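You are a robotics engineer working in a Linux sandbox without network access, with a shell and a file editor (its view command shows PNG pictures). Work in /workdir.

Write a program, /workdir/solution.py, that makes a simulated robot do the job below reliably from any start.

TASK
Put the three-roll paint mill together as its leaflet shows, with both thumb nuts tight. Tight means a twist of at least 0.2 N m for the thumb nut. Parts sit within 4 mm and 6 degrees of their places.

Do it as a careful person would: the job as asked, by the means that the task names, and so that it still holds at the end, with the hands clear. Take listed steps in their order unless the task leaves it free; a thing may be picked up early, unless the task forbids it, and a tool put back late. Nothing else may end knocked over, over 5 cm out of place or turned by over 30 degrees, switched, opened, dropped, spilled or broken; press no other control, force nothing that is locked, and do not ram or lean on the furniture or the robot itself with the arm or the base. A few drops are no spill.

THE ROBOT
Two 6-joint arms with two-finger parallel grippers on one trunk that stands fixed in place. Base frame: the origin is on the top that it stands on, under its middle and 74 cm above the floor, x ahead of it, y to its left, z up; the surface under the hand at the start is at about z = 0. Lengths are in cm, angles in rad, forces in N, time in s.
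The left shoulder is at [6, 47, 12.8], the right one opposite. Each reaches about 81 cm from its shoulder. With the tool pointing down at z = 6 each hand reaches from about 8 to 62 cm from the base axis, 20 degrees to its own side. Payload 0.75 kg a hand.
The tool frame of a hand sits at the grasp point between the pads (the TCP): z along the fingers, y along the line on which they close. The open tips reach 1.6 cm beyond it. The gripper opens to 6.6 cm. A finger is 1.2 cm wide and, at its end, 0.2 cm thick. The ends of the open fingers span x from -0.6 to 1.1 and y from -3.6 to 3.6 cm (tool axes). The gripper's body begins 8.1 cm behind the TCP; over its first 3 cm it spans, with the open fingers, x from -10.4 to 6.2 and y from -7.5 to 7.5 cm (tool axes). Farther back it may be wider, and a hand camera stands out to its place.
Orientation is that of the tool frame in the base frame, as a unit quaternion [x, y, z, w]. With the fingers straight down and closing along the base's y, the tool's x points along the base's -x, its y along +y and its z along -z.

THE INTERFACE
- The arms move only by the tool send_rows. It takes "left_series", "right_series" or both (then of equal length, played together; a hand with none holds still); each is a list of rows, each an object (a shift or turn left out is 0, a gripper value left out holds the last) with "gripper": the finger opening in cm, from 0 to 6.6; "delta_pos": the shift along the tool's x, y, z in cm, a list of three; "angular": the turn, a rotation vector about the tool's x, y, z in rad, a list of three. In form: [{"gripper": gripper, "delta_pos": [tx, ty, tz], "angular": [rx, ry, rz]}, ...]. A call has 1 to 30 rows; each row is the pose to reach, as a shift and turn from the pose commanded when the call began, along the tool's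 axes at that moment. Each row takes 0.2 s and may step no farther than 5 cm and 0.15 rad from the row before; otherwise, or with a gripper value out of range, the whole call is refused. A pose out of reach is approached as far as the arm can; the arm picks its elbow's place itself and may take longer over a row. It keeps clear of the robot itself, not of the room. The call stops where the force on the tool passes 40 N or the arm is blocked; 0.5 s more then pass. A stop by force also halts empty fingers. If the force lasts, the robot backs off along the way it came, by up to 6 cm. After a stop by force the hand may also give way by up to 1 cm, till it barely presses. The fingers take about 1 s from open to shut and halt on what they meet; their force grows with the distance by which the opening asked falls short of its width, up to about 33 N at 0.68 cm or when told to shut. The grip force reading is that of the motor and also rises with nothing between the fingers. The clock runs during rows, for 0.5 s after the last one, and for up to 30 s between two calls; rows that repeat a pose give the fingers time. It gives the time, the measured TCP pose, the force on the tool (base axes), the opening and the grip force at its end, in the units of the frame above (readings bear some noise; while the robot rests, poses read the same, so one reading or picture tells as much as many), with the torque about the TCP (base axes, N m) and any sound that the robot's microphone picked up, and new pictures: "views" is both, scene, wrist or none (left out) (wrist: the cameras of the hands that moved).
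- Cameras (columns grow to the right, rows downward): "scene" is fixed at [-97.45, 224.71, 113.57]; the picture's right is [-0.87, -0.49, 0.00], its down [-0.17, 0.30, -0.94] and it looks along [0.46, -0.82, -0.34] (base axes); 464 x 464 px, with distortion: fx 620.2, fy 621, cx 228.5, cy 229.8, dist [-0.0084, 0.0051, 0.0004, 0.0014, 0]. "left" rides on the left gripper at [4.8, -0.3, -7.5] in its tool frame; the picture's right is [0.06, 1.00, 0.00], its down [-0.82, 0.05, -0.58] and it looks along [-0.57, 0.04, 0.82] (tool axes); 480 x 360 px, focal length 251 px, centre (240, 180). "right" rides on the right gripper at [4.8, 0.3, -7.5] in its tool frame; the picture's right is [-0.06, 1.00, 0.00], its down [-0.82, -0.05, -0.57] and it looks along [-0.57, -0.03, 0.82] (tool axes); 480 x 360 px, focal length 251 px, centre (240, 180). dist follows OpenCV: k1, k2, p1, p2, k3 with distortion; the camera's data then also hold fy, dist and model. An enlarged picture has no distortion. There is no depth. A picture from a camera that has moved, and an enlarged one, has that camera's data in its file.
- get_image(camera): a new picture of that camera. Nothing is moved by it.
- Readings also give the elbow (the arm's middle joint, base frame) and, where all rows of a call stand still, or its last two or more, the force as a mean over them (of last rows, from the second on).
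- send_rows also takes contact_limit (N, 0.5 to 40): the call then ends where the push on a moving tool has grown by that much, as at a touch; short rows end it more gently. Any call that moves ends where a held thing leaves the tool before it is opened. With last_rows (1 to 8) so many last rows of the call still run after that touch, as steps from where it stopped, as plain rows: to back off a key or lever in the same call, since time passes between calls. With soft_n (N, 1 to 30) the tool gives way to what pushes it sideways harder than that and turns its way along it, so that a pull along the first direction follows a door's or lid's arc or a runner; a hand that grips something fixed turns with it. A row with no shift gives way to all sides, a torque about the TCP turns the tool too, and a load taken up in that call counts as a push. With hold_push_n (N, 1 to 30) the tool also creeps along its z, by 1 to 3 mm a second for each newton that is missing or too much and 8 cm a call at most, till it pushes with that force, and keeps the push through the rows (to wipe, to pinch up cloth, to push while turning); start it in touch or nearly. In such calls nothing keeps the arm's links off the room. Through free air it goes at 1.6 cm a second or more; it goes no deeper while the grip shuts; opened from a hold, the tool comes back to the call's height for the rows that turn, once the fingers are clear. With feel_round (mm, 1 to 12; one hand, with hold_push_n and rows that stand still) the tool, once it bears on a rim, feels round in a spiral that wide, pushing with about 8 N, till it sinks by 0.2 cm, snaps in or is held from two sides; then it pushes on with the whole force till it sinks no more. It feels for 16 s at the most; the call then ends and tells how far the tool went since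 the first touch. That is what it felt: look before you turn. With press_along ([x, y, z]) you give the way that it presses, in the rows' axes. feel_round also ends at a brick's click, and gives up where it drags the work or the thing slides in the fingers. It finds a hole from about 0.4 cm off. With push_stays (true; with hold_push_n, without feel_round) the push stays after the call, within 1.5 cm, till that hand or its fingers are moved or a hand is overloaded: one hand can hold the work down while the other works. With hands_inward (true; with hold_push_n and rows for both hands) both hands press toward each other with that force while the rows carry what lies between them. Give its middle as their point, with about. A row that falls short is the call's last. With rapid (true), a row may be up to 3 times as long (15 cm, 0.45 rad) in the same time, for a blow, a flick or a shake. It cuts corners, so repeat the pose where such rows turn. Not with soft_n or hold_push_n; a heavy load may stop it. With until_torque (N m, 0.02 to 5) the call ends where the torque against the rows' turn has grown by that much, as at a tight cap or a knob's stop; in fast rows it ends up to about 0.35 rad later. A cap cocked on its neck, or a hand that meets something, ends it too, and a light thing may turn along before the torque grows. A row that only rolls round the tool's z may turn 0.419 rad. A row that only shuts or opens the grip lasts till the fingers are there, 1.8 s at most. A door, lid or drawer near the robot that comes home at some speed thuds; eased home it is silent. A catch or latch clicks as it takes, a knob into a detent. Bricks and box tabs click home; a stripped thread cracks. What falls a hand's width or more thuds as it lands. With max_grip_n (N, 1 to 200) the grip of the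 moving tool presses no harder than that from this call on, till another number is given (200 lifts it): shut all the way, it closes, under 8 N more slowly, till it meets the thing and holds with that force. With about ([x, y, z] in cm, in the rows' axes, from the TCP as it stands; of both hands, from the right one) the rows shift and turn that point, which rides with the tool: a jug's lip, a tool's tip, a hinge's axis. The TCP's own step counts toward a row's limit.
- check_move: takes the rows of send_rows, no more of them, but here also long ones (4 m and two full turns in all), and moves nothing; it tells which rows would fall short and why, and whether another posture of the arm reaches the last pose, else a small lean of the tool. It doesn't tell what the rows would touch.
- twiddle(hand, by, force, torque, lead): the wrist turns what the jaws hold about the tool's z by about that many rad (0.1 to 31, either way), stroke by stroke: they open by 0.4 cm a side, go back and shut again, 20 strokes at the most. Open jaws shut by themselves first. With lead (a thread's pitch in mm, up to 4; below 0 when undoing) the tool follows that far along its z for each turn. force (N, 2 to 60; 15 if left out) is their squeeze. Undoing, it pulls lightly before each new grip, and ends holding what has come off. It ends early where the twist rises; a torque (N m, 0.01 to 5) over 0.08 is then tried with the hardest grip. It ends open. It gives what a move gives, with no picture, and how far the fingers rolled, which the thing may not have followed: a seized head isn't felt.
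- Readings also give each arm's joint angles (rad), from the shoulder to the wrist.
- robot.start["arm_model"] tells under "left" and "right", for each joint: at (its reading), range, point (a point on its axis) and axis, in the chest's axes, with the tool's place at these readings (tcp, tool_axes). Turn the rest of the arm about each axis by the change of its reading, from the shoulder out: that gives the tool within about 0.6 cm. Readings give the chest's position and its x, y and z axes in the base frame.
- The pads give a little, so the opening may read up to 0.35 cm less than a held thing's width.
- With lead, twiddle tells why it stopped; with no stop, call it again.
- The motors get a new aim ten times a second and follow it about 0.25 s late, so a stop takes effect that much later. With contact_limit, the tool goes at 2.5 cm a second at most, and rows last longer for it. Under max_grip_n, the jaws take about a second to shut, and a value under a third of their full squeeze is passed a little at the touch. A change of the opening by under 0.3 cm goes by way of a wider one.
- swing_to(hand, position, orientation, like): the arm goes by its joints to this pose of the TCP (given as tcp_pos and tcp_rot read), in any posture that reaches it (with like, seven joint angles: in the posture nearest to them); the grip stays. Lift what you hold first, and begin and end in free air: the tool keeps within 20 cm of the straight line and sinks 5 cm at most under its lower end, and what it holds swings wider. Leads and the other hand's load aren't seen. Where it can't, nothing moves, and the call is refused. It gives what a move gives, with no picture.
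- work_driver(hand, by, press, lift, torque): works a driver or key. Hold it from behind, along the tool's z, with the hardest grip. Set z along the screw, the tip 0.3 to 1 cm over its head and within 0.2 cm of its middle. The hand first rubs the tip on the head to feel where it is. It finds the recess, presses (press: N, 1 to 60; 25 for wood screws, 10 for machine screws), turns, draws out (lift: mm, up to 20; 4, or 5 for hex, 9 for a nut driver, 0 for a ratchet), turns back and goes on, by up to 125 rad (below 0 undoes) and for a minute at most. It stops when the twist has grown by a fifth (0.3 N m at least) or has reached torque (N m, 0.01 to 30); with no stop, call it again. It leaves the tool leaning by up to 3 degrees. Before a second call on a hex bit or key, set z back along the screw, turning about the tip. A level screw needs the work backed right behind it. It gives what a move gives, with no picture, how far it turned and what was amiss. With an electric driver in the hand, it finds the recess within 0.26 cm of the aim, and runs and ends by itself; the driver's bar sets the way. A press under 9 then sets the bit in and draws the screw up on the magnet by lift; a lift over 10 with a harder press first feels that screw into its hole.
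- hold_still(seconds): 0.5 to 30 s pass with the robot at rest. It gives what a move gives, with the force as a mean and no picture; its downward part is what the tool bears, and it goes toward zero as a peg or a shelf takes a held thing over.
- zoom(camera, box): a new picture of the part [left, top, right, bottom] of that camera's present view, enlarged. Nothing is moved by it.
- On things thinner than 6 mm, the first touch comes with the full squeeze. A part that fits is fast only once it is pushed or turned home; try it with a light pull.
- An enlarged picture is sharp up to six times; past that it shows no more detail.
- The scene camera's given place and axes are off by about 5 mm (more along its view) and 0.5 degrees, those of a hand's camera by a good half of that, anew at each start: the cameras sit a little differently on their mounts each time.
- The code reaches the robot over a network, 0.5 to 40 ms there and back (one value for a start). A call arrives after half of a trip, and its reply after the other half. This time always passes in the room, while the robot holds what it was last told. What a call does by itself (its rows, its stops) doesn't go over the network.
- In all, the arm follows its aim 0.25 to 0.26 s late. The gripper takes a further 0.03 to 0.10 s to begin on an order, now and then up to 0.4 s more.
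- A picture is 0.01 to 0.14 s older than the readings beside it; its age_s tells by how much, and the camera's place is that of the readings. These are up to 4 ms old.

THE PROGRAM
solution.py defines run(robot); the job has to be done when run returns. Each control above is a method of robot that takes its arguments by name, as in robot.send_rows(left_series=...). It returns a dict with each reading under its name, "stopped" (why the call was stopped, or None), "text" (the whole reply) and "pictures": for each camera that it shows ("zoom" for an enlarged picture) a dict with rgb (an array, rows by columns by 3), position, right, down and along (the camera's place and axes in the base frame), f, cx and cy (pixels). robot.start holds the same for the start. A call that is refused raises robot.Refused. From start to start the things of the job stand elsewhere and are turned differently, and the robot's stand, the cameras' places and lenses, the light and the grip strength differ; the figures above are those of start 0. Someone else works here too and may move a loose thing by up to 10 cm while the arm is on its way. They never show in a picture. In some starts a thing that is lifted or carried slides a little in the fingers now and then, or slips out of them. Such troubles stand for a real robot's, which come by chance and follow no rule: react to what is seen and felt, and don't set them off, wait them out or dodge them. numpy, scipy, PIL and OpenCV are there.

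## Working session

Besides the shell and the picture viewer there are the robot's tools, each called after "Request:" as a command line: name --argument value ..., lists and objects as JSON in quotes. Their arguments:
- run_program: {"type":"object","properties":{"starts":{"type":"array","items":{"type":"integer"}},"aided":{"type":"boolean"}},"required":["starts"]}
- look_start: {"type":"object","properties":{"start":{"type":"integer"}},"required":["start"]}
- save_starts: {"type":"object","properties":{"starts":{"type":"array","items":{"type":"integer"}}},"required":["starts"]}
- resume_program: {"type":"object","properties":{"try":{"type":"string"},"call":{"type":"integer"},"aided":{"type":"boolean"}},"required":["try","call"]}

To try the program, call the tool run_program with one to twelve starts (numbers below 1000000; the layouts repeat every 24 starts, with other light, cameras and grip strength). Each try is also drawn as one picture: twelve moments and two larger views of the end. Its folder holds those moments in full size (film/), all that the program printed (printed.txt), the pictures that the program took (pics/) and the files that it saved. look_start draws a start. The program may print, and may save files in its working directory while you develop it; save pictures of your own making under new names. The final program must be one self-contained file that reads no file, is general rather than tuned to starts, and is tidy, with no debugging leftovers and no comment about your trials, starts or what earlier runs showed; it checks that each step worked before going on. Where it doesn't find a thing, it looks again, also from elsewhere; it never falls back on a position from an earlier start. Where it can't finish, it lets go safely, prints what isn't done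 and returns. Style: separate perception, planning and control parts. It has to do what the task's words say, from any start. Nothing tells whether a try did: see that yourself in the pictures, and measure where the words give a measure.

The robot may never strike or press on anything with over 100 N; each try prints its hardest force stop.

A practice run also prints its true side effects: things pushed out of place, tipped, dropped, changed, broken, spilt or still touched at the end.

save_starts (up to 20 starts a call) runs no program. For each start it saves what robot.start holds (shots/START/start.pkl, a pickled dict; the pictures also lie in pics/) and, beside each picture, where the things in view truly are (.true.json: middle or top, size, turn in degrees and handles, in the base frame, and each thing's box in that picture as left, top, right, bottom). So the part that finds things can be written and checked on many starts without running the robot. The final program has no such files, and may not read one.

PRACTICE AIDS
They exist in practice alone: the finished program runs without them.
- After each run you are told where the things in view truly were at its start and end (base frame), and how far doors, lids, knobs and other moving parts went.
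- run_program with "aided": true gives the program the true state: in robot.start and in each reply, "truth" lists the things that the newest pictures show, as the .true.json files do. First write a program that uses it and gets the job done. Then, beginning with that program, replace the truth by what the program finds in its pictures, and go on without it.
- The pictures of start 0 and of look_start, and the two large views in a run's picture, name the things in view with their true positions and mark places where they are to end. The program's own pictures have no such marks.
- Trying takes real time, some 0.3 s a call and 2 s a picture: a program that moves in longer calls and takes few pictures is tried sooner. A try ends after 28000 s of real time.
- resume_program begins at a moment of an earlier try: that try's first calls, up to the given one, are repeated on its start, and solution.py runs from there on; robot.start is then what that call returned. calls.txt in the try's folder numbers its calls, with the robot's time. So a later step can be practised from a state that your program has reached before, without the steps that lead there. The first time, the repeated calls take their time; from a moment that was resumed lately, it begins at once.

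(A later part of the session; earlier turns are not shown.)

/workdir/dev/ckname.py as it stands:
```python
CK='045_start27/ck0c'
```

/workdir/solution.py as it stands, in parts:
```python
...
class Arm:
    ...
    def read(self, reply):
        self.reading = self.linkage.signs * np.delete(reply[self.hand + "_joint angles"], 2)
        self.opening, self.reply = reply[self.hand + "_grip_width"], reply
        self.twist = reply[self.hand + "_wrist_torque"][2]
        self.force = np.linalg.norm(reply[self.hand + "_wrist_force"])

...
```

```bash
cd /workdir && cat dev/ck.sh dev/res.py dev/build.py dev/x_drop.py
```

```text
#!/bin/bash
# dev/ck.sh RUN N [extra tails] : build a solution.py that goes on from a checkpoint
echo "CK='$1/ck$2'" > /workdir/dev/ckname.py; r=$1; n=$2; shift; shift
cd /workdir; python3 dev/build.py rec trace ckname res "$@"; grep "CHECKPOINT ${n%c} " runs/$r/trace.txt
@recorded
def run(robot):
    c=restore(robot,CK); c.prepare=lambda: None; c.pending=[p for p in c.pending if not c.world.seated_at(p[1])]
    try: c.assemble()
    except Trouble as e: print('Giving up',e)
    c.wind_up()
import sys,glob
src=''.join(open(f).read().rstrip('\n')+'\n\n\n' for f in sorted(glob.glob('/workdir/src/*.py'))).rstrip('\n')+'\n'
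for f in sys.argv[1:]: src+='\n\n'+open('/workdir/dev/'+f+'.py').read()
open('/workdir/solution.py','w').write(src)
DROP=LEAFLET_ORDER; DROPPED={}
_bring=Handler.bring
def bring(c,arm,seat):
    thing=arm.held; k=thing.kind; n=sum(x.kind is k and x.seat is not None for x in c.world.things)
    if k in DROP and (k,n) not in DROPPED and RNG.uniform()<(0.35 if k in ROLLS else 1 if k is CRANK else 0.7):
        lookouts = k.detour[:1] or [k.way_in + height * Z for height in (8, 6, 4, 2, 1)]
        goal=c.joints_at(arm,*[c.calibration.frame()@shifted(seat,s)@inv(arm.in_hand) for s in lookouts])
        route=plan_route(c.room(arm),arm.joints,goal); path=np.vstack([joint_line(a,b,3.0) for a,b in itertools.pairwise([arm.joints]+route)])
        share=RNG.uniform(0.05,SHARE); arm.follow(list(path[:1+int(share*len(path))])); DROPPED[k,n]=1
        arm.grip(min(6.6,arm.width+1.5)); arm.send([{}]*6); arm.grip(0)
        say('DROPPED',k.name,'share %.2f'%share,'from',(arm.tool@arm.in_hand)[:3,3],'true',_t(k.name,arm.tool[:3,3]))
        c.check_hold(arm)
    DROPPED[k,n]=1
    _bring(c,arm,seat)
Handler.bring=bring
SHARE=0.7
wrap_method(Handler,'set_down',lambda c,r,b,arm,p: say('  PUT',b.kind.name,'true',_t(b.kind.name,p[:3,3])),lambda c,arm,p: arm.held)
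Fitter.tighten=lambda c,seat: None
NUT_RUN=0.9
_sits=Handler.sits
Handler.sits=lambda c,th,above=0: _sits(c,th,0.9 if th.kind is NUT else above)
@recorded
def run(robot):
    global RNG
    START[0]=robot.start; RNG=np.random.default_rng(int(abs(robot.start['left_tcp_pos'][0]*100))+SEED); c=Job(robot); c.prepare(); c.persist(c.clear_frame)
    for kind in DROP:
        for seat in kind.seats:
            try: c.persist(c.fill,kind,seat); print('In place',kind.name)
            except Trouble as e:
                print('FAILED',kind.name)
                try: c.recover()
                except Trouble as e: print('stuck',e); return
                for t in c.world.loose(kind):
                    if t.handled: c.world.things.remove(t); break
                c.world.things.append(Thing(kind,c.calibration.frame()@seat)); c.world.things[-1].seat=seat
SEED=1
```

```bash
cd /workdir && cat src/da_search.py src/h_eyes.py
```

```text
# ======================================================================================
# Perception: finding things on the bench
# ======================================================================================

CELL = 0.4


def blur(image, sigma):
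    return cv2.GaussianBlur(image, (0, 0), sigma)


def ramp(values, low, high):
    return np.clip((values - low) / (high - low), 0, 1)


def disc(radius):
    return cv2.getStructuringElement(cv2.MORPH_ELLIPSE, (2 * int(radius) + 1,) * 2)


def materials_of(view, pixels_per_cm):
    """For each of the materials up to PAPER, how much each pixel looks like it, from 0 to 1.

    Against the bench, sheet steel is a little bluer, and granite and paper are a little warmer,
    except where granite mirrors the blue frame."""
    soft = blur(view.raw, 1.1)
    tint, brightness = looks(soft)[..., 0], soft.mean(2)
    green = (2 * soft[..., 1] - soft[..., 0] - soft[..., 2]) / (soft.sum(2) + soft[..., 1] + 40)
    light, grain = looks(view.raw)[..., 1], max(1.0, pixels_per_cm / 9)
    rough = blur(cv2.medianBlur(np.abs(blur(light, 0.5 * grain) - blur(light, 1.5 * grain)), 5), grain)
    grey, warm, coarse = ramp(np.abs(tint), 0.14, 0.09), ramp(tint, -0.12, -0.24), ramp(rough, 0.015, 0.035)
    bench = ramp(np.abs(tint), 0.022, 0.012) * ramp(rough, 0.03, 0.015) * ramp(brightness, 55, 85)
    blue, bluish = ramp(tint, 0.14, 0.26), grey * ramp(tint, 0.014, 0.028) * ramp(brightness, 25, 45)
    speckled = grey * coarse * ramp(tint, 0.02, 0.005) * ramp(blur(brightness, 0.2 * pixels_per_cm), 42, 65)
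    patch = disc(0.8 * pixels_per_cm)
    granite = ramp(cv2.morphologyEx(speckled, cv2.MORPH_OPEN, patch), 0.1, 0.6)
    mirroring = np.minimum(cv2.dilate(granite, patch), cv2.dilate(blue, patch)) * grey * coarse
    return [bench, blue, warm * ramp(green, 0.01, 0.04), bluish, np.maximum(granite, mirroring),
            grey * ramp(brightness, 105, 70) * (1 - granite), warm * ramp(green, 0.04, 0.01), 1 - bench]


class Sight:
    """The views of a hand's camera from one posture.  Its pose follows the calibration."""

    def __init__(self, hand, reading, calibration, view):
        self.hand, self.reading, self.calibration, self.views = hand, reading, calibration, [view]

    def camera(self, state=None):
        return self.calibration.camera(self.hand, self.reading, state)

    def placed(self, scene):
        """A scene in the camera's axes."""
        inward = inv(self.camera())
        return [(shape, inward @ place) for shape, place in scene]

    def materials(self):
        return materials_of(self.views[0], self.views[0].f / (self.camera()[2, 3] + 2))

    def agreement(self, shape, place, others):
        """How well the materials suit a shape at a pose in the camera, from -1 to 1, and the
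        share of the shape that is in view.  Its main material must not go on beyond its outline."""
        view = self.views[0]
        corners = view.project(apply(place, shape.corners))
        low, high = corners.min(0) - 7, corners.max(0) + 7
        pixels = np.stack(np.meshgrid(*np.linspace(low, high, 44).T), -1)
        rays = view.rays(pixels).reshape(-1, 3)
        depth, material = (a.reshape(44, 44) for a in cast_scene([(shape, place)], rays)[:2])
        other_depth = cast_scene(others, rays)[0].reshape(44, 44)
        shown = view.holds(pixels) & (depth < other_depth + 0.5)
        size = 1 + 2 * np.round(66 / (high - low)[::-1]).astype(int)
        inner = ndimage.minimum_filter(material, size) == ndimage.maximum_filter(material, size)
        parts = [read_at(self.materials[m], pixels)[shown & inner & (material == m)] for m in range(BLUE, STEEL)]
        weights = np.sqrt([len(part) for part in parts])
        fits = [2 * part.mean() - 1 if len(part) else 0 for part in parts]
        outside = view.holds(pixels) & inner & np.isinf(depth) & np.isinf(other_depth)
        outside &= ndimage.maximum_filter(np.isfinite(depth), 2 * size + 3)
        main = BLUE + weights.argmax()
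        spill = (main != PAPER) * read_at(self.materials[main], pixels)[outside].sum() / (outside.sum() + 1)
        return (weights @ fits / (weights.sum() + 1e-9) - 2 * max(0, spill - 0.1),
                shown.sum() / max(1, np.isfinite(depth).sum()))


class Chart:
    """A part of the bench as several sights show it, seen from straight above.

    Only a thing's true height brings the sights into agreement, so drawings on the leaflet do
    not pass for parts.  What the known `scene` hides or accounts for is left out."""

    def __init__(self, sights, area, scene, cell=CELL):
        self.cells = np.stack(np.meshgrid(*(np.arange(*span, cell) for span in area), indexing="ij"), -1)
        self.sights, self.layers = [], {}
        for sight in sights:
            rays = sight.views[0].rays(sight.views[0].grid(3))
            depth, material, _ = cast_scene(sight.placed(scene), rays.reshape(-1, 3))
            depth = cv2.erode(np.minimum(depth, 1e3).reshape(rays.shape[:2]).astype(np.float32), disc(1))
            self.sights.append((sight, depth, material.reshape(depth.shape)))

    def level(self, height):
        """For each sight: where it has the cells of a level, how steeply it looks down on them
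        (0 where they are out of view), and how far behind them the known scene lies."""
        points = np.dstack([self.cells, np.full(self.cells.shape[:2], height)])
        for sight, depth, known in self.sights:
            view, inward = sight.views[0], inv(sight.camera())
            seen = apply(inward, points)
            pixels = view.project(seen)
            steepness = np.maximum(-unit(seen) @ inward[:3, 2], 0) * view.holds(pixels) * (seen[..., 2] > 5)
            yield sight, known, pixels, steepness, read_at(depth, pixels / 3) - seen[..., 2]

    def layer(self, material, height):
        """The mean share of a material at a level.  It fades where no sight has a say."""
        if (material, height) not in self.layers:
            total, weight = 0, 0.02
            for sight, known, pixels, steepness, behind in self.level(height):
                due = cv2.dilate((known == material).astype(np.float32), disc(1))
                say = steepness ** 4 * (behind > -0.5)
                total = total + say * read_at(sight.materials[material], pixels) * (1 - read_at(due, pixels / 3))
                weight = weight + say
            self.layers[material, height] = (total / weight).astype(np.float32)
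        return self.layers[material, height]

    def peaks(self, stencil, count, least=0.25):
        """The places where the chart is most like a stencil: pairs of likeness and pose."""
        scores = np.zeros((len(stencil.yaws), *self.cells.shape[:2]), np.float32)
        for key, (points, weights) in stencil.groups.items():
            for score, yaw in zip(scores, stencil.yaws):
                index = np.round(points @ rot(Z * yaw)[:2, :2].T / CELL).astype(int)
                reach = np.abs(index).max(0)
                kernel = np.zeros(2 * reach + 1, np.float32)
                np.add.at(kernel, tuple((index + reach).T), weights)
                score += cv2.filter2D(self.layer(*key), -1, kernel, borderType=cv2.BORDER_CONSTANT)
        found = []
        while len(found) < count and scores.max() > least:
            k, i, j = np.unravel_index(scores.argmax(), scores.shape)
            found.append((scores[k, i, j], pose((*self.cells[i, j], 0), rot(Z * stencil.yaws[k])) @ stencil.rest))
            apart = np.linalg.norm(self.cells - self.cells[i, j], axis=2) > stencil.size
            scores[np.abs(wrap(stencil.yaws - stencil.yaws[k])) < 0.9] *= apart
        return found


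def resting(shape, rotation=None):
    """The pose of a shape that is turned so and lies on the bench, with its middle over the origin."""
    place = pose(rotation=rotation) @ pose(-shape.centre)
    return shifted(place, -Z * apply(place, shape.corners)[:, 2].min())


class Stencil:
    """What a shape at rest shows from above: its materials at their heights, weighted so that a
    perfect match sums to 1, and a margin in which its main material has to end."""

    MARGIN = 1.2

    def __init__(self, shape, rotation=None, lift=0.0, yaws=range(0, 360, 10)):
        self.rest = shifted(resting(shape, rotation), lift * Z)
        extent = np.abs(apply(self.rest, shape.corners)).max(0)
        self.yaws, self.size = np.array(yaws) * DEG, max(2.0, 0.7 * extent[:2].max())
        cells = np.stack(np.meshgrid(*(np.arange(-e, e, CELL / 2) for e in extent[:2] + self.MARGIN)), -1)
        eye, inward = Z * 1e4, inv(self.rest)
        rays = (np.dstack([cells, np.zeros(cells.shape[:2])]) - eye).reshape(-1, 3) @ inward[:3, :3].T
        depth, material = (a.reshape(cells.shape[:2]) for a in shape.cast(apply(inward, eye), rays)[:2])
        step = max(1.0, round(extent[2] / 5))
        height = np.round(eye[2] * (1 - np.minimum(depth, 1)) / step) * step
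        roots = np.sqrt([(material == m).sum() * (TABLE < m < STEEL) for m in range(HOLE + 1)])
        distance, nearest = ndimage.distance_transform_edt(material != roots.argmax(), CELL / 2, return_indices=True)
        margin = (material == TABLE) & (distance > 0.3) & (distance < self.MARGIN)
        weights = ((roots > 0) / np.maximum(roots, 1))[material] / roots.sum() - 0.7 * margin / margin.sum()
        keys = np.dstack([np.where(margin, roots.argmax(), material), np.where(margin, height[tuple(nearest)], height)])
        self.groups = {}
        for key in np.unique(keys[weights != 0], axis=0):
            chosen = (keys == key).all(2) & (weights != 0)
            self.groups[int(key[0]), key[1]] = cells[chosen], weights[chosen]


class Clutter:
    """Whatever else stands on the bench: the columns of space that no sight shows to be empty."""

    STEP, LOW, TOP = 0.8, 7, 24

    def __init__(self, sights, area, scene):
        chart = Chart(sights, area, scene, self.STEP)
        bare = {sight: cv2.erode(blur(sight.materials[TABLE], 1.0), disc(2)) for sight in sights}
        columns = [np.ones(chart.cells.shape[:2], bool)]
        for height in np.arange(self.STEP, self.TOP, self.STEP):
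            empty, filled = 0, 0
            for sight, _, pixels, steepness, behind in chart.level(height):
                has_say, is_bare = (steepness > 0.4) & (behind > 500), read_at(bare[sight], pixels) > 0.5
                empty, filled = empty + (has_say & is_bare), filled + (has_say & ~is_bare)
            columns.append(columns[-1] & (filled >= 2) & (filled > 4 * empty))
        self.field = self.distances(np.dstack([columns[1], *columns[1:], np.zeros_like(columns[0])]))
        self.corner = np.append(chart.cells[0, 0], 0)

    def distances(self, solid):
        """How far each cell is from the solid ones.  Shadows and the blur round known things make low
        columns too, so these count for less."""
        def signed(solid):
            solid[0, 0, 0] = True
            return self.STEP * (ndimage.distance_transform_edt(~solid) - ndimage.distance_transform_edt(solid))

        low = np.arange(solid.shape[2]) * self.STEP < self.LOW
        return np.minimum(signed(solid & solid[..., [low.sum()]]), signed(solid) + low) + 0.5

    def distance(self, points):
        """How far points are from the clutter."""
        index = (points - self.corner) / self.STEP
        inner = index.clip(0, np.array(self.field.shape) - 1)
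        beyond = self.STEP * np.linalg.norm(index - inner, axis=1)
        return ndimage.map_coordinates(self.field, inner.T, order=1) + beyond


class Finding:
    """Where a pattern seems to be; merit runs from 0 to 1."""

    def __init__(self, pattern, merit=0.0, place=None):
        self.pattern, self.merit, self.place = pattern, merit, place

    def __gt__(self, other):
        return self.merit > other.merit


class Pattern:
    """How to look for a shape: the merit that a finding needs, the ways in which the shape may
    rest, and how far it may be from these."""

    CREDIT = 1.0

    def __init__(self, shape, least, doubt, *stencils):
        self.shape, self.least, self.doubt = shape, least, doubt
        self.stencils = [Stencil(shape, **options) for options in stencils or [{}]]

    def candidates(self, chart, count):
        peaks = sorted((peak for s in self.stencils for peak in chart.peaks(s, count)), key=lambda peak: -peak[0])
        return [place for likeness, place in peaks[:2 * count] if likeness > 0.6 * peaks[0][0]]

    def examine(self, sights, place, scene):
        """Fit the shape near a pose in the three sights that show it best."""
        shape, doubt, ranked = self.shape, turned_about_centre(self.doubt, self.shape, place), []
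        for sight in sights:
            camera, view = sight.camera(), sight.views[0]
            centre = apply(inv(camera) @ place, shape.centre)
            if centre[2] > 5 and view.holds(view.project(apply(inv(camera) @ place, shape.corners))).mean() > 0.3:
                shown = sight.agreement(shape, inv(camera) @ place, sight.placed(scene))[1]
                ranked.append((shown ** 2 * max(0.1, -unit(centre) @ camera[2, :3]) / np.linalg.norm(centre), sight))
        merits, places, weights = [], [], []
        for weight, sight in sorted(ranked, key=lambda entry: -entry[0])[:3]:
            camera, others = sight.camera(), sight.placed(scene)
            fit = seek_shape(shape, inv(camera) @ place, doubt, sight.views, others)
            agreement, shown = sight.agreement(shape, fit.place, others)
            merits.append(fit.score * max(agreement, 0) * min(1, 2 * shown))
            places.append(to_step(inv(place) @ camera @ fit.place))
            weights.append(weight + 1e-9)
        if not merits:
            return Finding(self, 0.0, place)
        step = np.average(places, 0, np.multiply(weights, np.square(merits) + 1e-6))
        return Finding(self, self.CREDIT * np.average(merits, weights=weights), place @ to_pose(step))

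    def search(self, sights, area, scene, hints=(), count=6):
        """The best place for the shape in an area of the bench or at some hinted poses, or None."""
        best = Finding(self)
        for place in [*hints, *self.candidates(Chart(sights, area, scene), count)]:
            best = max(best, self.examine(sights, place, scene))
        if best.merit > 0:
            best = max(best, self.examine(sights, best.place, scene))
        return best if best.merit > self.least else None


class TumbledPattern(Pattern):
    """Looks for a shape in any attitude and at any height, as when it leans on something or lies on the mill."""

    CREDIT = 0.8  # so that a part in one of its rests is found as such
    RISE, TOP = 0.6, 17

    def __init__(self, shape, least):
        super().__init__(shape, least, spread(0.6, 12))
        random, hits = np.random.default_rng(0), collections.defaultdict(list)
        for eye in 100 * unit(random.normal(size=(40, 3))):
            rays = shape.half * random.uniform(-1, 1, (10, 3)) - eye
            for ray, depth, material, _ in zip(rays, *shape.cast(shape.centre + eye, rays)):
                if TABLE < material < PAPER:
                    hits[material].append(eye + depth * ray)
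        self.main = max(hits, key=lambda material: len(hits[material]))
        self.surface = {material: np.array(points[:30]) for material, points in hits.items()}

    def candidates(self, chart, count):
        """Random poses climb to where the shape's surface falls on its own materials in all sights."""
        volumes = {m: np.dstack([chart.layer(m, z) for z in np.arange(0, self.TOP, self.RISE)]) for m in self.surface}
        filled, random = np.minimum(sum(volumes.values()), 1), np.random.default_rng(0)
        corner, step = np.append(chart.cells[0, 0], 0), np.array([CELL, CELL, self.RISE])

        def likeness(middles, turns):
            total = 0
            for material, points in self.surface.items():
                index = ((middles[:, None] + points @ turns.transpose(0, 2, 1) - corner) / step).T
                shares = ndimage.map_coordinates(volumes[material] + filled, index, order=1)
                total = total + shares.sum(0) / np.sqrt(len(points))
            return total

        odds = volumes[self.main].ravel().astype(float) ** 6 + 1e-12
        cells = np.column_stack(np.unravel_index(random.choice(len(odds), 8000, p=odds / odds.sum()), filled.shape))
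        turns = Rotation.from_quat(random.normal(size=(len(cells), 4)))
        middles = corner + step * cells - turns.apply(random.choice(self.surface[self.main], len(cells)))
        turns = turns.as_matrix()
        for kept, scatter in zip(np.geomspace(2000, 200, 25).astype(int), np.geomspace(1, 0.15, 25)):
            best = np.argsort(-likeness(middles, turns))[:kept]
            middles, turns = middles[best], turns[best]
            moved = middles + 0.8 * scatter * random.normal(size=(kept, 3))
            turned = Rotation.from_rotvec(0.4 * scatter * random.normal(size=(kept, 3))).as_matrix() @ turns
            better = likeness(moved, turned) > likeness(middles, turns)
            middles[better], turns[better] = moved[better], turned[better]
        places = []
        for place in (pose(middles[k], turns[k]) for k in np.argsort(-likeness(middles, turns))):
            if len(places) < 2 * count and all(np.greater(gap(place, other), (1.5, 0.5)).any() for other in places):
                places.append(place)
        return [place @ pose(-self.shape.centre) for place in places]


def turned_about_centre(doubt, shape, place):
    """A covariance given about a shape's middle and along the bench's axes, in the shape's own axes."""
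    return carry(doubt, pose(shape.centre, place[:3, :3].T))


def around(point, reach):
    return [(middle - reach, middle + reach) for middle in point[:2]]


# Parts are sought in this order, so that a roll with more gears can't pass for one with fewer.
ON_BENCH = spread((0.5, 0.5, 0.15), (1, 1, 5))
PATTERNS = {CRANK: Pattern(CRANK_ON_POST, 0.25, ON_BENCH),
            **{kind: Pattern(kind.shape, 0.15, spread(0.5, 5), {"lift": -0.3}, {"lift": 0.8}) for kind in ROLLS},
            **{kind: Pattern(kind.shape, 0.25, ON_BENCH) for kind in (CHUTE, HOPPER, COMB)},
            NUT: Pattern(NUT.shape, 0.4, ON_BENCH, {"yaws": [0]})}
FALLEN_PATTERNS = {kind: Pattern(kind.shape, 0.25, spread((0.5, 0.5, 0.15), (3, 3, 10)),
                                 *({"rotation": rest[:3, :3]} for rest in sum(kind.rests, []) if rest[2, 2] < 0.9))
                   for kind in (COMB, NUT, HOPPER, CRANK)}
TUMBLED_PATTERNS = {kind: TumbledPattern(kind.shape, 0.24 if kind in ROLLS else 0.4 if kind is NUT else 0.3)
                    for kind in PATTERNS}
RACK_PATTERN = Pattern(RACK, 0.3, ON_BENCH, {"yaws": range(0, 180, 10)})
FRAME_PATTERN = Pattern(FRAME, 0.3, spread(1.0, 5))
BOARD_PATTERN = Pattern(BOARD, 0.4, spread((2, 2, 0.3), (0.5, 1, 5)), *({"yaws": [yaw]} for yaw in (-7, 0, 7)))
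# ======================================================================================
# Control: looking
# ======================================================================================

BENCH = ((0, 72), (-66, 42))


class Cell:
    """Both arms and what is known of the bench: moves that keep off things, and looks."""

    def __init__(self, robot):
        self.robot, self.calibration = robot, Calibration(robot.start, ("left", "right"))
        self.world = World(self.calibration)
        self.left, self.right = self.arms = [Arm(robot, hand, self.calibration) for hand in ("left", "right")]
        self.left.other, self.right.other = self.right, self.left

    def room(self, arm, without=()):
        return Room(self.world, arm, load=arm.load_points(), without=without, beside=arm.other.joints)

    def go(self, arm, joints):
        route = plan_route(self.room(arm), arm.joints, joints)
        if route is None:
            raise Trouble("there is no free way for the %s arm" % arm.hand)
        arm.travel(route, 3.0 if arm.held else 4.5)

    def park(self, arm):
        if np.abs(arm.parking - arm.joints).max() > 0.15:
            self.go(arm, arm.parking)

    def visit(self, arm, point, distance, spin=0.0, lean=0.0):
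        """Bring an arm's camera to look at a point.  Returns whether it can."""
        self.park(arm.other)
        joints = plan_viewpoint(self.room(arm), self.calibration.mount(arm.hand), np.array(point), distance, spin, lean)
        if joints is not None:
            self.go(arm, joints)
        return joints is not None

    def fit_fingers(self, arm):
        """Learn from the fingertips in a picture where the camera sits.  Returns whether they were seen."""
        fingers = finger_shape(round(arm.opening, 1))
        sight = arm.look(apply(arm.tool, fingers.corners[fingers.corners[:, 2] > 0] * (1, 1.4, 1)), masked=False)

        def sighting(state):
            return inv(self.calibration.mount(arm.hand, state))

        guess, _, doubt = self.calibration.expect(sighting)
        shifts = 0.6 * np.array(list(itertools.product(range(-1, 2), range(-1, 2), range(-2, 3))))
        fit = max((fit_shape(fingers, guess, doubt, sight.views, (), shifted(guess, shift), (14, 8, 4, 3))
                   for shift in shifts), key=lambda fit: fit.score)
        if fit.score < 0.82:
            return False
        self.calibration.learn(sighting, fit)
        return True

    def fit_frame(self, arm, sight, least=0.45, seen_at=None):
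        """Learn the arm's errors from a sight of the frame.  Returns whether the frame was seen."""
        def sighting(state):
            return inv(sight.camera(state)) @ self.calibration.frame(state)

        self.calibration.loosen(arm.hand, Calibration.DRIFT)
        guess, _, doubt = self.calibration.expect(sighting)
        others = sight.placed(self.world.scene([FRAME]) + arm.load_scene())
        if seen_at is None:
            fit = seek_shape(FRAME, guess, doubt, sight.views, others)
        else:
            fit = fit_shape(FRAME, guess, doubt, sight.views, others, inv(sight.camera()) @ seen_at)
        if fit.score > least and fit.count > 55:
            self.calibration.learn(sighting, fit)
            return True
        return False

    def find_frame(self, arm):
        """Look for the frame, first in the middle of the bench."""
        for y, x, spin in itertools.product((-5, -20, 10), (32, 20), (0, 1.2)):
            point = apply(self.calibration.frame(), (0, 0, 0)) if self.world.frame_found else (x, y, 0)
            if self.visit(arm, point, 36, spin):
                sight = arm.look()
                finding = FRAME_PATTERN.search([sight], ((10, 56), (-35, 25)), self.world.robot)
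                if finding:
                    if not self.world.frame_found:
                        self.calibration.place_frame(finding.place)
                    if self.fit_frame(arm, sight, seen_at=finding.place):
                        self.world.frame_found = True
                        return
        raise Trouble("the %s camera does not find the frame" % arm.hand)

    def calibrate(self, arm):
        """Look at the frame from several postures.  Returns the sights."""
        fingers_seen = self.fit_fingers(arm)
        self.find_frame(arm)
        sights = []
        for spin, lean in ((0, 0), (1.6, 0.3), (-1.6, 0.3), (0.4, 0.55), (-0.8, -0.3), (2.4, 0), (0, 0.3)):
            if len(sights) < 5 and self.visit(arm, apply(self.calibration.frame(), (0, 0, 5)), 27, spin, lean):
                fingers_seen = fingers_seen or self.fit_fingers(arm)
                sight = arm.look()
                if self.fit_frame(arm, sight):
                    sights.append(sight)
        if len(sights) < 3:
            raise Trouble("the %s camera does not make out the frame" % arm.hand)
        return sights

    def scan(self, spin=0.0):
        """Sights of the whole bench."""
        sights = []
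        for row, y in enumerate((29, 10, -9, -28, -45)):
            for x in (-18, 2, 22)[::1 - 2 * (row % 2)]:
                point = apply(self.calibration.frame(), (x, y, 0))
                arm = nearest(self.arms, point)
                if self.visit(arm, point, 38, spin):
                    sights.append(arm.look())
        return sights

    def search(self, thing, sights, area, hints=(), count=6):
        """Look for a loose part in an area and note its place.  Returns whether it was found."""
        kind, world = thing.kind, self.world
        findings = [PATTERNS[kind].search(sights, area, world.scene([thing] + [POST] * (kind is CRANK)), hints, count)]
        for patterns in (FALLEN_PATTERNS, TUMBLED_PATTERNS):
            if thing.handled and kind in patterns:
                findings.append(patterns[kind].search(sights, area, world.scene([thing]), hints, 8))
        finding = max(filter(None, findings), default=None)
        if finding:
            thing.place, thing.doubt = world.grounded(kind, kind.upright(finding.place)), finding.pattern.doubt
            if finding.pattern.shape is CRANK_ON_POST:
                world.fixtures[POST] = finding.place
        return bool(finding)

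    def survey(self, sights, handled=False):
        """Find the leaflet, the loose parts, the rack and the clutter anew, in sights of the whole bench."""
        world = self.world
        sights = [sight for arm in self.arms for sight in arm.balance([s for s in sights if s.hand == arm.hand])]
        world.things = [thing for thing in world.things if thing not in world.loose()]
        board = BOARD_PATTERN.search(sights, ((40, 85), BENCH[1]), world.scene([LEAFLET]), count=1)
        if board:
            world.fixtures[LEAFLET] = board.place
        for kind in PATTERNS:
            for _ in range(len(kind.seats) - sum(thing.kind is kind for thing in world.things)):
                thing = Thing(kind, None, handled)
                if self.search(thing, sights, BENCH):
                    world.things.append(thing)
        rack = RACK_PATTERN.search(sights, BENCH, world.scene([RACK]), count=2)
        if rack:
            world.fixtures[RACK] = rack.place
        world.clutter = Clutter(sights, BENCH, world.scene())

    def refind(self, thing, sights, reach):
        """Look for a loose part round the place where it was, and in the seats that it may have fallen
        into from there.  Returns whether it was found."""
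        kind, frame = thing.kind, self.calibration.frame()
        seats = [frame @ shifted(seat, left * unit(kind.way_in)) for seat in kind.seats for left in (0.1, 0.7)
                 if thing.handled and not self.world.seated_at(seat)]
        hints = [thing.place] + [seat for seat in seats if np.linalg.norm((seat - thing.place)[:2, 3]) < 5]
        return self.search(thing, sights, around(thing.centre, reach), hints, 3)

    def locate(self, thing, again=True):
        """Take a nearer look at a loose part and its neighbours.  If it has been moved, look round for it,
        and then look at it once more where it is."""
        arm, expected, sights = nearest(self.arms, thing.centre), thing.centre, []
        for distance, spin in ((24, 0), (24, 1.3), (36, -1.3), (36, 0.6)):
            if self.visit(arm, expected, distance, spin):
                sights.append(arm.look(apply(thing.place, thing.kind.shape.corners)))
            if len(sights) > 1 and self.refind(thing, sights[-2:], 16):
                break
        else:
            self.world.things.remove(thing)
            raise Trouble("the %s is not where it was" % thing.kind.name)
        for other in self.world.loose():
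            if other is not thing and np.linalg.norm(other.centre - thing.centre) < 16:
                self.refind(other, sights[-2:], 14)
        if again and np.linalg.norm((thing.centre - expected)[:2]) > 4:
            self.locate(thing, again=False)
```

```bash
cd /workdir && cat src/i_hands.py src/ia_nuts.py
```

```text
# ======================================================================================
# Control: taking parts and putting them in place
# ======================================================================================

SLIDE, FAR_SLIDE = spread((0.25, 0.05, 0.25), (1, 4, 1)), spread((0.7, 0.1, 0.7), (5, 6, 5))
PUSH = 0.55


def rubbing(inner, outer, turns=3):
    """Points of a flat spiral from one radius to another."""
    angles = np.arange(12 * turns) * np.pi / 6
    return np.linspace(inner, outer, len(angles))[:, None] * np.column_stack([np.cos(angles), np.sin(angles)])


class Handler(Cell):
    """Takes, carries and puts one part at a time, and checks each of these steps."""

    def joints_at(self, arm, *tools):
        """The joints for the first of these poses that is in reach and has room."""
        room = self.room(arm)
        for tool in tools:
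            joints = arm.linkage.solve(tool, 0.03)
            if joints is not None and room(joints) > -0.3:
                return joints
        raise Trouble("the %s hand has no room there" % arm.hand)

    def measure(self, arm, thing, doubt):
        """Fit a part near its place in a close look.  Returns its pose on the bench, or None."""
        shape, place = thing.kind.shape, self.world.place_of(thing)
        sight = arm.look(apply(place, shape.corners))
        camera, _, camera_doubt = self.calibration.expect(sight.camera)
        guess, others = inv(camera) @ place, sight.placed(self.world.scene([thing]))
        doubt = turned_about_centre(doubt, shape, place) + carry(camera_doubt, inv(guess))
        fit = seek_shape(shape, guess, doubt, sight.views, others)
        needed = np.interp(sight.agreement(shape, fit.place, others)[0], (-0.2, 0.6), (0.48, 0.25))
        return camera @ fit.place if fit.score > needed else None

    def follow_part(self, arm, thing, doubt):
        """Correct a loose part's place from the hand that is on its way to it."""
        place = self.measure(arm, thing, doubt)
        if place is None:
            raise Trouble("the %s does not show where it was" % thing.kind.name)
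        thing.place = place

    def check_hold(self, arm):
        """Make sure that the part is still between the fingers."""
        if not arm.holds(arm.width):
            raise Trouble("the fingers read %.1f cm, which is not the %s" % (arm.opening, arm.held.kind.name))

    def fit_held(self, arm, doubt, swung=False):
        """See how the part lies in the hand, where it may also have swung far.  doubt is given at the
        fingertips, in the tool's axes.  Returns the sight, and whether the part was made out in it."""
        self.check_hold(arm)
        sight, mount, shape = arm.look(), self.calibration.mount(arm.hand), arm.held.kind.shape
        tips, others = pose((FINGER_MIDDLE, 0, 1)), sight.placed(self.world.scene())

        def fit_at(pivot, doubt):
            in_hand = tips @ pose(rotation=rot(Y * pivot * DEG)) @ inv(tips) @ arm.in_hand
            return seek_shape(shape, inv(mount) @ in_hand, carry(doubt, inv(in_hand) @ tips), sight.views, others)

        fit = fit_at(0, doubt)
        if swung and fit.score < 0.45:
            slid = max((fit_at(pivot, FAR_SLIDE) for pivot in range(-48, 49, 12)), key=lambda fit: fit.score)
            fit = slid if slid.score > max(0.45, fit.score + 0.15) and slid.count > 0.6 * fit.count else fit
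        if fit.score > 0.3:
            arm.in_hand = mount @ fit.place
        return sight, fit.score > 0.3

    def review(self, arm, doubt):
        """See anew where the held part and the frame are."""
        sight, seen = self.fit_held(arm, doubt, swung=True)
        if not seen:
            raise Trouble("the %s does not show in the hand as it was taken" % arm.held.kind.name)
        self.fit_frame(arm, sight, 0.3)

    def take(self, thing, take):
        arm, grip = take.arm, take.grip
        self.park(arm.other)

        def tool(back=0.0):
            return thing.place @ grip.tool @ pose(-Z * back)

        self.world.tries.append((arm, tool()))
        thing.handled = True
        cramped = Room(self.world, arm, FULL_OPENING, without=[thing]).of_hand(tool(RETREAT)) < 1.0
        arm.grip(take.opening if cramped else FULL_OPENING)
        self.go(arm, self.joints_at(arm, tool(HOVER), tool(RETREAT)))
        self.follow_part(arm, thing, thing.doubt)
        arm.settle(tool(RETREAT), 0.2)
        self.follow_part(arm, thing, thing.doubt / 4)
        arm.settle(tool(RETREAT), 0.2, opening=take.opening)
        for back in (1.8, 0):
            arm.line(tool(back), stride=0.6, pressing=True)
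            if gap(arm.tool, tool(back))[0] < 0.9 and arm.force < arm.HELD_BACK:
                arm.settle(tool(back), 0.15, 4)
            if (np.abs((inv(tool(back)) @ arm.tool)[:3, 3]) > (0.6, 0.6, 0.45)).any():
                raise Trouble("the fingers met something on their way to the %s" % thing.kind.name)
        arm.grip(0)
        arm.held, arm.width, thing.held = thing, grip.width, True
        arm.in_hand = shifted(inv(grip.tool), (inv(arm.tool) @ tool())[:3, 3] * (1, 0, 1))
        self.check_hold(arm)
        self.lift(arm, take.way_out)
        self.calibration.loosen(arm.hand, 0.3 * DEG)
        self.fit_held(arm, spread((0.2, 0.07, 0.2), (1.5, 4, 1.5)), swung=True)

    def lift(self, arm, shifts):
        """Draw the held part out by some shifts.  If it does not come, it is let go where it is."""
        start = arm.tool
        try:
            for shift in shifts:
                arm.line(shifted(start, shift), stride=0.8)
        except Trouble:
            if gap(arm.tool, start)[0] < 1.0:
                self.let_go(arm)
            raise

    def let_go(self, arm):
        """Open the fingers a little, draw them back, and open them fully."""
        thing = arm.held
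        thing.place, thing.held, arm.held = arm.tool @ arm.in_hand, False, None
        arm.grip(min(FULL_OPENING, arm.width + RELEASE))
        self.calibration.loosen(arm.hand, 0.3 * DEG)
        self.withdraw(arm)

    def withdraw(self, arm):
        """Back an empty hand out along its fingers, till it has room to open."""
        room, wide = self.room(arm), Room(self.world, arm, FULL_OPENING, beside=arm.other.joints)
        for _ in range(6):
            back = arm.tool @ pose(-2 * Z)
            joints = arm.linkage.solve(back, 0.02)
            if wide.of_hand(arm.tool) > 2.0 or joints is None or room(joints) < min(-0.3, room(arm.joints) - 0.3):
                break
            arm.line(back)
        if wide.of_hand(arm.tool) < 0.3:
            self.park(arm)
        arm.grip(FULL_OPENING)

    def set_down(self, arm, place):
        """Put the held part on the bench."""
        def tool(height):
            return shifted(place, height * Z) @ inv(arm.in_hand)

        self.world.tries.append((arm, tool(0)))
        self.go(arm, self.joints_at(arm, tool(5), tool(3)))
        self.fit_held(arm, SLIDE, swung=True)
        arm.settle(tool(2), 0.3)
        self.lower(arm, place)
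        self.let_go(arm)

    def lower(self, arm, place):
        """Lower the held part toward a pose, and on till it rests."""
        self.feel_in(arm, place, Z, -3, lambda height: 0)
        arm.line(arm.tool)

    def slide(self, arm, place):
        """Slide the held part along its support."""
        arm.settle(shifted(place, SKIM * Z) @ inv(arm.in_hand), 0.15, 3, stride=0.6)
        arm.line(place @ inv(arm.in_hand))
        self.let_go(arm)

    def bring(self, arm, seat):
        """Carry the held part to the start of its way in, and see where the frame is on the way."""
        kind = arm.held.kind

        def tool(shift):
            return self.calibration.frame() @ shifted(seat, shift) @ inv(arm.in_hand)

        lookouts = kind.detour[:1] or [kind.way_in + height * Z for height in (8, 6, 4, 2, 1)]
        self.go(arm, self.joints_at(arm, *map(tool, lookouts)))
        self.review(arm, SLIDE)
        for shift in kind.detour[1:]:
            arm.line(tool(shift))
        arm.settle(tool(kind.way_in), 0.2)
        self.review(arm, SLIDE)

    def feel_in(self, arm, aim, way, short, rubs):
        """Push the held part lightly along -way till it is `short` of its aim.  Where it is held up,
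        rub it round in widening circles, as often as `rubs` allows for the height that is left."""
        across = np.array([X, np.cross(way, X)]) if abs(way[2]) > 0.5 else np.array([Z, np.cross(way, Z)])

        def offset():
            shift = (arm.tool @ arm.in_hand - aim)[:3, 3]
            return shift @ way, across @ shift

        height, spot, bias, stalls = offset()[0], np.zeros(2), np.zeros(2), 0
        while height > short + 0.1 and stalls <= rubs(height):
            sink = max(height - PUSH - 0.08 * stalls, short - (0.2 if short else PUSH))
            rub = rubbing(0.15 * stalls, 0.15 * stalls + 0.25) if stalls else []
            path = [shifted(aim, (spot + bias + shift) @ across + sink * way) @ inv(arm.in_hand) for shift in (*rub, 0)]
            arm.trace([between(arm.tool, path[0], 0.5)] + path, pressing=True)
            before, (height, aside) = height, offset()
            if np.linalg.norm(aside) > 1.1:
                return
            if stalls and before - height > 0.3 * PUSH:
                self.fit_held(arm, SLIDE / 4)
                (height, spot), bias, stalls = offset(), np.zeros(2), 0
            else:
                stalls += before - height < 0.2 * PUSH or stalls > 0
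                bias = (bias + 0.6 * (spot - aside)).clip(-0.35 - 0.15 * stalls, 0.35 + 0.15 * stalls)

    def misfit(self, kind, place, seat):
        """How far a part is from a seat: along its way in, across it, and by what angle."""
        local = inv(self.calibration.frame()) @ place
        shift, way = apply(local, kind.shape.centre) - apply(seat, kind.shape.centre), unit(kind.way_in)
        turn = rotvec((inv(seat) @ local)[:3, :3])
        return shift @ way, np.linalg.norm(np.cross(shift, way)), np.linalg.norm(turn * kind.matters)

    def push_home(self, arm, seat, short):
        """Push the held part to its seat, or so far in that it will fall the rest of the way."""
        kind = arm.held.kind
        if kind.way_in[2] == 0:
            short = -0.35  # its weight does not help it in, so it is pushed till it is felt to stop

        def rubs(height):
            return 0 if height < 0.3 else 1 if height < kind.fall + 0.4 else 3

        for _ in range(3):
            frame = self.calibration.frame()
            way, aim = frame[:3, :3] @ kind.way_in, frame @ seat
            arm.settle(shifted(aim, way) @ inv(arm.in_hand), 0.12)
            for _ in range(2):
                self.feel_in(arm, aim, unit(way), short, rubs)
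                self.fit_held(arm, SLIDE / 4)
                left, across, angle = self.misfit(kind, arm.tool @ arm.in_hand, seat)
                if angle < 4 * DEG:
                    break
                arm.line(shifted(aim, (left + 0.3) * unit(way)) @ inv(arm.in_hand))
            if left < kind.fall + 0.4 and across < 0.6 and angle < 6 * DEG:
                return
            arm.line(shifted(arm.tool, way - left * unit(way)), stride=0.8)
            arm.settle(shifted(aim, way) @ inv(arm.in_hand), 0.2)
            self.review(arm, SLIDE)
        raise Trouble("the %s does not go into its place" % kind.name)

    def is_in(self, kind, place, seat, above):
        left, across, angle = self.misfit(kind, place, seat)
        return -0.35 < left < 0.35 + above and across < 0.4 and angle < 5 * DEG + 0.1 * above

    def sits(self, thing, above=0.0):
        """Look whether a part that was let go is in its seat, or at most so far above it."""
        middle = apply(self.world.place_of(thing), thing.kind.shape.centre)
        arm = nearest(self.arms, middle)
        for spin in (0, 1.3, -1.3):
            if self.visit(arm, middle, 20, spin):
                self.fit_frame(arm, arm.look(), 0.3)
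                place = self.measure(arm, thing, spread((0.3, 0.3, 0.3 + above / 2), 3))
                if place is not None:
                    thing.place = place
                    if self.is_in(thing.kind, place, thing.seat, above):
                        return True
        return False
# ======================================================================================
# Control: the thumb nuts
# ======================================================================================

SWING = 2.62  # how far the wrist rolls to either side in a stroke
NUT_RUN = 0.9  # how far a nut runs down its stud
TIGHT, WRIST_FRICTION = 0.21, 0.07  # N m
ON_NUT = pose(rotation=DOWN) @ pose((-FINGER_MIDDLE, 0, -FINGERTIP))


class Fitter(Handler):
    """Also starts the nuts on their studs and tightens them."""

    def over_stud(self, seat, height, aside=(0, 0)):
        return self.calibration.frame() @ pose(seat[:3, 3] + (*aside, height))

    def stroke(self, arm, axis, hold, roll, **options):
        """Turn the hand, which is at `hold` in these axes, about their z till the wrist has this roll."""
        angles = np.linspace(arm.joints[5], roll, 2 + int(abs(roll - arm.joints[5]) / 0.12))[1:]
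        return arm.follow([plan_twist(arm.linkage, axis, hold, angle) for angle in angles], **options)

    def start_nut(self, arm, seat):
        """Press the held nut on its stud and turn it, till a light pull shows that the thread has taken."""
        for aside in [(0, 0), (0, 0.22), (0, -0.22), (0.22, 0), (-0.22, 0), (0, 0.42), (0, -0.42)]:
            self.stroke(arm, self.over_stud(seat, 2.2), inv(arm.in_hand), -SWING)
            self.review(arm, SLIDE / 4)
            hold = inv(arm.in_hand)
            arm.settle(arm.linkage.tool(plan_twist(arm.linkage, self.over_stud(seat, 1.4, aside), hold, -SWING)), 0.1)
            for height, roll in ((0.8, -SWING), (0.2, -SWING), (0.4, SWING)):
                self.stroke(arm, self.over_stud(seat, height, aside), hold, roll, pressing=True)
            low = arm.tool
            arm.line(shifted(low, 0.9 * Z), pressing=True)
            self.check_hold(arm)
            if arm.tool[2, 3] - low[2, 3] < 0.35:
                arm.line(low, pressing=True)
                return
        raise Trouble("the thumb nut does not take on its stud")

    def tighten(self, seat):
        """Run the nut on a stud down stroke by stroke, till it bears the twist asked for."""
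        arm = nearest(self.arms, self.over_stud(seat, 0)[:3, 3])
        self.park(arm.other)
        self.go(arm, plan_twist(arm.linkage, self.over_stud(seat, 5), ON_NUT, -SWING))
        self.fit_frame(arm, arm.look(), 0.3)
        start = arm.linkage.tool(plan_twist(arm.linkage, self.over_stud(seat, 0.8), ON_NUT, -SWING))
        arm.settle(shifted(start, 2.5 * Z), 0.2, opening=5.0)
        needed = itertools.chain([1.3 * TIGHT, 1.15 * TIGHT], itertools.repeat(TIGHT))  # a margin, if it can be had
        for _ in range(14):
            arm.settle(start, 0.2, 3)
            arm.grip(0)
            try:
                if not arm.holds(NUT_WIDTH):
                    raise Trouble("the fingers read %.1f cm, which is not the thumb nut" % arm.opening)
                ended = self.stroke(arm, self.over_stud(seat, 0.6), ON_NUT, SWING - 0.2,
                                    pressing=True, until_torque=0.15)
                tight = ended and self.tightness(arm) > next(needed)
            finally:
                arm.grip(5.0)
            if tight:
                self.withdraw(arm)
                return
            self.stroke(arm, self.over_stud(seat, 0.9), ON_NUT, -SWING)
        raise Trouble("the thumb nut does not get tight")

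    def tightness(self, arm):
        """Turn on in small steps, till the nut is well past tight or the fingers have slid from one of
        its flats to the next.  Returns the twist that it bore twice, less the wrist's friction."""
        twists = [0, 0]
        while twists[-2] < 1.5 * TIGHT and len(twists) < 18 and arm.joints[5] < SWING:
            arm.send([{"angular": [0, 0, 0.05]}] * 3)
            twists = sorted(twists + [arm.twist - WRIST_FRICTION])
        return twists[-2]
```

```bash
cd /workdir && cat src/j_job.py; grep CHECKPOINT runs/056_start139/trace.txt
```

```text
# ======================================================================================
# Control: the leaflet's steps
# ======================================================================================


class Job(Fitter):
    """Works through the leaflet, and takes a step up anew when it has gone wrong."""

    ATTEMPTS = 8

    def __init__(self, robot):
        super().__init__(robot)
        self.pending = [(kind, seat) for kind in LEAFLET_ORDER for seat in kind.seats]
        self.troubles = Trouble, robot.Refused, ValueError  # the last from a fit that has nothing to go by
        self.spins = itertools.cycle((1.2, -1.2, 0, 0.6, -0.6))  # so that each search has other views

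    def prepare(self):
        sights = self.calibrate(self.right) + self.calibrate(self.left)
        self.survey(sights + self.scan())

    def pick_part(self, kind, seat):
        """The loose part of a kind that lies handiest; if none is known, the bench is searched again."""
        if not self.world.loose(kind):
            self.survey(self.scan(next(self.spins)), handled=True)
        if not self.world.loose(kind):
            raise Trouble("no %s is to be seen" % kind.name)
        goal = (self.calibration.frame() @ seat)[:3, 3]
        return min(self.world.loose(kind), key=lambda thing: np.linalg.norm(thing.centre - goal))

    def relay(self, thing, seat):
        """Carry a loose part to a better place on the bench, or else slide it to where it can be lifted."""
        carried = plan_relay(self.world, self.arms, thing, seat)
        awkward = carried is None or carried.take.cost > AWKWARD
        slid = awkward and plan_slide(self.world, self.arms, thing, AWKWARD if carried else np.inf)
        transfer = slid or carried
        if transfer is None:
            raise Trouble("no hand can get at the %s" % thing.kind.name)
        self.take(thing, transfer.take)
        (self.slide if slid else self.set_down)(transfer.take.arm, transfer.place)

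    def take_out(self, thing):
        """Move a loose part till a look shows that it is out of the frame."""
        for _ in range(4):
            self.locate(thing)
            if not on_frame(self.world, thing):
                return
            self.relay(thing, thing.kind.seats[0])
        raise Trouble("the %s does not come out of the frame" % thing.kind.name)

    def clear_frame(self):
        """Find all rolls, and take out what lies in the frame before they shut it in."""
        for kind in ROLLS:
            self.pick_part(kind, kind.seats[0])
        for thing in self.world.loose():
            if on_frame(self.world, thing) or thing.handled and thing.kind in ROLLS:
                self.take_out(thing)

    def mount(self, kind, seat):
        """Bring a part of a kind to a seat, and let go of it there."""
        thing = self.pick_part(kind, seat)
        for _ in range(5):
            self.locate(thing)
            if self.is_in(kind, thing.place, seat, NUT_RUN * (kind is NUT)):
                thing.seat = seat
                return thing
            transfer = plan_transfer(self.world, self.arms, thing, seat)
            if transfer:
                break
            self.relay(thing, seat)
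        else:
            raise Trouble("no hand can bring the %s to its place" % kind.name)
        arm = transfer.take.arm
        self.take(thing, transfer.take)
        self.world.tries.append((arm, self.calibration.frame() @ transfer.seat @ transfer.take.grip.tool))
        self.bring(arm, transfer.seat)
        if kind is NUT:
            self.start_nut(arm, transfer.seat)
        else:
            self.push_home(arm, transfer.seat, transfer.short)
        thing.seat = transfer.seat
        self.let_go(arm)
        return thing

    def fill(self, kind, seat):
        """One step of the leaflet: mount a part, tighten it if it is a nut, and see that it sits."""
        thing = self.world.seated_at(seat) or self.mount(kind, seat)
        if not self.sits(thing, NUT_RUN * (kind is NUT)):
            thing.seat = None
            raise Trouble("the %s does not sit in its place" % kind.name)
        if kind is NUT:
            self.tighten(seat)
            if not self.sits(thing):
                raise Trouble("the thumb nut has not run down to its comb")

    def put_aside(self, arm):
        """Lift the held part out of wherever it is, and set it down on the bench."""
        thing, grip = arm.held, Grip(inv(arm.in_hand), arm.width)
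        thing.place = arm.tool @ arm.in_hand
        if self.room(arm)(arm.joints) < 1.0:
            self.lift(arm, plan_way_out(self.world, arm, thing, grip) or [3 * Z])
        slants = [slant(thing.kind.rest_for(grip, rank) @ grip.tool) for rank in range(len(thing.kind.rests))]
        rank = np.argmin(np.maximum(slants, 0.9 + EASE))
        transfer = plan_set_down(self.world, self.arms, thing, thing.kind.seats[0], [Take(arm, grip, 0, [], 0)], rank)
        if transfer is None:
            raise Trouble("there is no place to put the %s down" % thing.kind.name)
        self.set_down(arm, transfer.place)

    def note_loss(self, arm):
        """A part has slipped out: it is taken to lie under the hand, till a look shows where."""
        thing, place = arm.held, arm.tool @ arm.in_hand
        self.let_go(arm)
        if not on_frame(self.world, thing):
            thing.place = shifted(place, -Z * apply(place, thing.kind.points)[:, 2].min())

    def recover(self):
        """After a trouble: put down what is held, and free the hands."""
        for arm in self.arms:
            if arm.held is None:
                self.withdraw(arm)
            elif arm.holds(arm.width):
                self.put_aside(arm)
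            else:
                self.note_loss(arm)

    def persist(self, step, *arguments):
        """Do a step, and after a trouble do it anew."""
        for attempt in range(self.ATTEMPTS):
            try:
                if attempt:
                    self.recover()
                return step(*arguments)
            except self.troubles as trouble:
                print("Trouble:", trouble)
        raise Trouble("a step has failed %d times" % self.ATTEMPTS)

    def assemble(self):
        self.persist(self.prepare)
        self.persist(self.clear_frame)
        while self.pending:
            self.persist(self.fill, *self.pending[0])
            print("In place:", self.pending.pop(0)[0].name)
        for kind in (HOPPER, CHUTE):  # these only rest on their pins, so they get a last look
            self.pending = [(kind, kind.seats[0])]
            self.persist(self.fill, *self.pending[0])
        self.pending = []

    def wind_up(self):
        """Free the hands and park them.  A part that can't be put aside is lowered till it rests."""
        regardless = contextlib.suppress(*self.troubles)
        with regardless:
            self.recover()
        for arm in self.arms:
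            if arm.held:
                with regardless:
                    self.lower(arm, shifted(arm.tool @ arm.in_hand, -arm.tool[2, 3] * Z))
                with regardless:
                    self.let_go(arm)
            with regardless:
                self.persist(self.park, arm)


def run(robot):
    job = Job(robot)
    try:
        job.assemble()
    except Exception as trouble:  # whatever it is, the hands have to let go safely
        print("Giving up:", trouble)
    job.wind_up()
    missing = [kind.name for kind, _ in job.pending]
    print("Not done: " + ", ".join(missing) if missing else "The mill is put together and both nuts are tight.")
68 CHECKPOINT 0 call 68
68 CHECKPOINT 0 call 68
125 CHECKPOINT 1 call 125
182 CHECKPOINT 2 call 182
272 CHECKPOINT 3 call 272
378 CHECKPOINT 4 call 378
```

```bash
cd /workdir && cat dev/tum.py && python3 dev/build.py rec trace && python3 -c "import ast;ast.parse(open('solution.py').read())" && nproc
```

```text
exec(open('/workdir/dev/off.py').read())
import re
def ckfor(name,n):
    ck=None
    for line in open('/workdir/runs/'+name+'/trace.txt'):
        m=re.match(r'(\d+) CHECKPOINT (\d+)',line)
        if m and int(m.group(1))<=n: ck=m.group(2)+('c' if ck is None else '')
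    return ck
def case(name,n,kind,centre,ims=None,count=3):
    R=Run(name); c=offline(name+'/ck'+ckfor(name,n)); kind=KINDS[kind]
    S=[sight_at(R,c,i) for i in [i for i in range(n-14,n+1) if R.log[i][0]=='get_image'][-2:]]
    take=[l for l in open(R.dir+'/trace.txt') if 'refind '+kind.name+' True' in l and int(l.split()[0])<n]
    p=np.array([float(v) for v in re.search(r'\] \[(.*?)\]',take[-1]).group(1).split()])
    th=min(c.world.loose(kind),key=lambda t:np.linalg.norm(t.centre-p))
    P=TumbledPattern(kind.shape,0.0); E=[]; _e=Pattern.examine
    def ex(p,s,place,sc):
        r=_e(p,s,place,sc); E.append((r,place)); return r
    Pattern.examine=ex; t=time.time(); f=P.search(S,around(np.array(centre),16),c.world.scene([th]),(),count); Pattern.examine=_e
    print(name,n,kind.name,'%.1fs'%(time.time()-t),[round(float(r.merit),2) for r,_ in E],*([apply(f.place,kind.shape.centre),'up',f.place[2,:3],'tilt %d'%(np.arccos(f.place[2,2])/DEG)] if f else []),R.truth(n-1,TRUE_NAMES[kind.name])or R.truth(n,TRUE_NAMES[kind.name]))
    if ims is not None and f:
        for s in S:
            im=draw(s.views[0],[(kind.shape,inv(s.camera())@f.place)],s.placed(c.world.scene([th])),2,False)
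            u=(2*s.views[0].project(apply(inv(s.camera())@f.place,kind.shape.centre))).astype(int).clip((150,120),(810,600))
            ims.append(np.ascontiguousarray(im[u[1]-120:u[1]+120,u[0]-150:u[0]+150][::-1,::-1]))
    return c,th,f
CASES=[('056_start139',314,'bearing comb',(45.4,3.8)),('048_start38',348,'bearing comb',(47,-4)),('048_start26',591,'bearing comb',(43,-36)),('048_start33',106,'two-gear roll',(38.3,5.3)),
 ('048_start33',257,'brass-gear roll',(28,-2)),('048_start38',533,'thumb nut',(47,-23)),('048_start30',383,'thumb nut',(28,0.4)),('048_start38',613,'thumb nut',(23.3,-3.6))]
if __name__=='__main__' and len(sys.argv)==1:
    ims=[]
    for a in CASES: case(*a,ims)
    save(ims,4)
2
```

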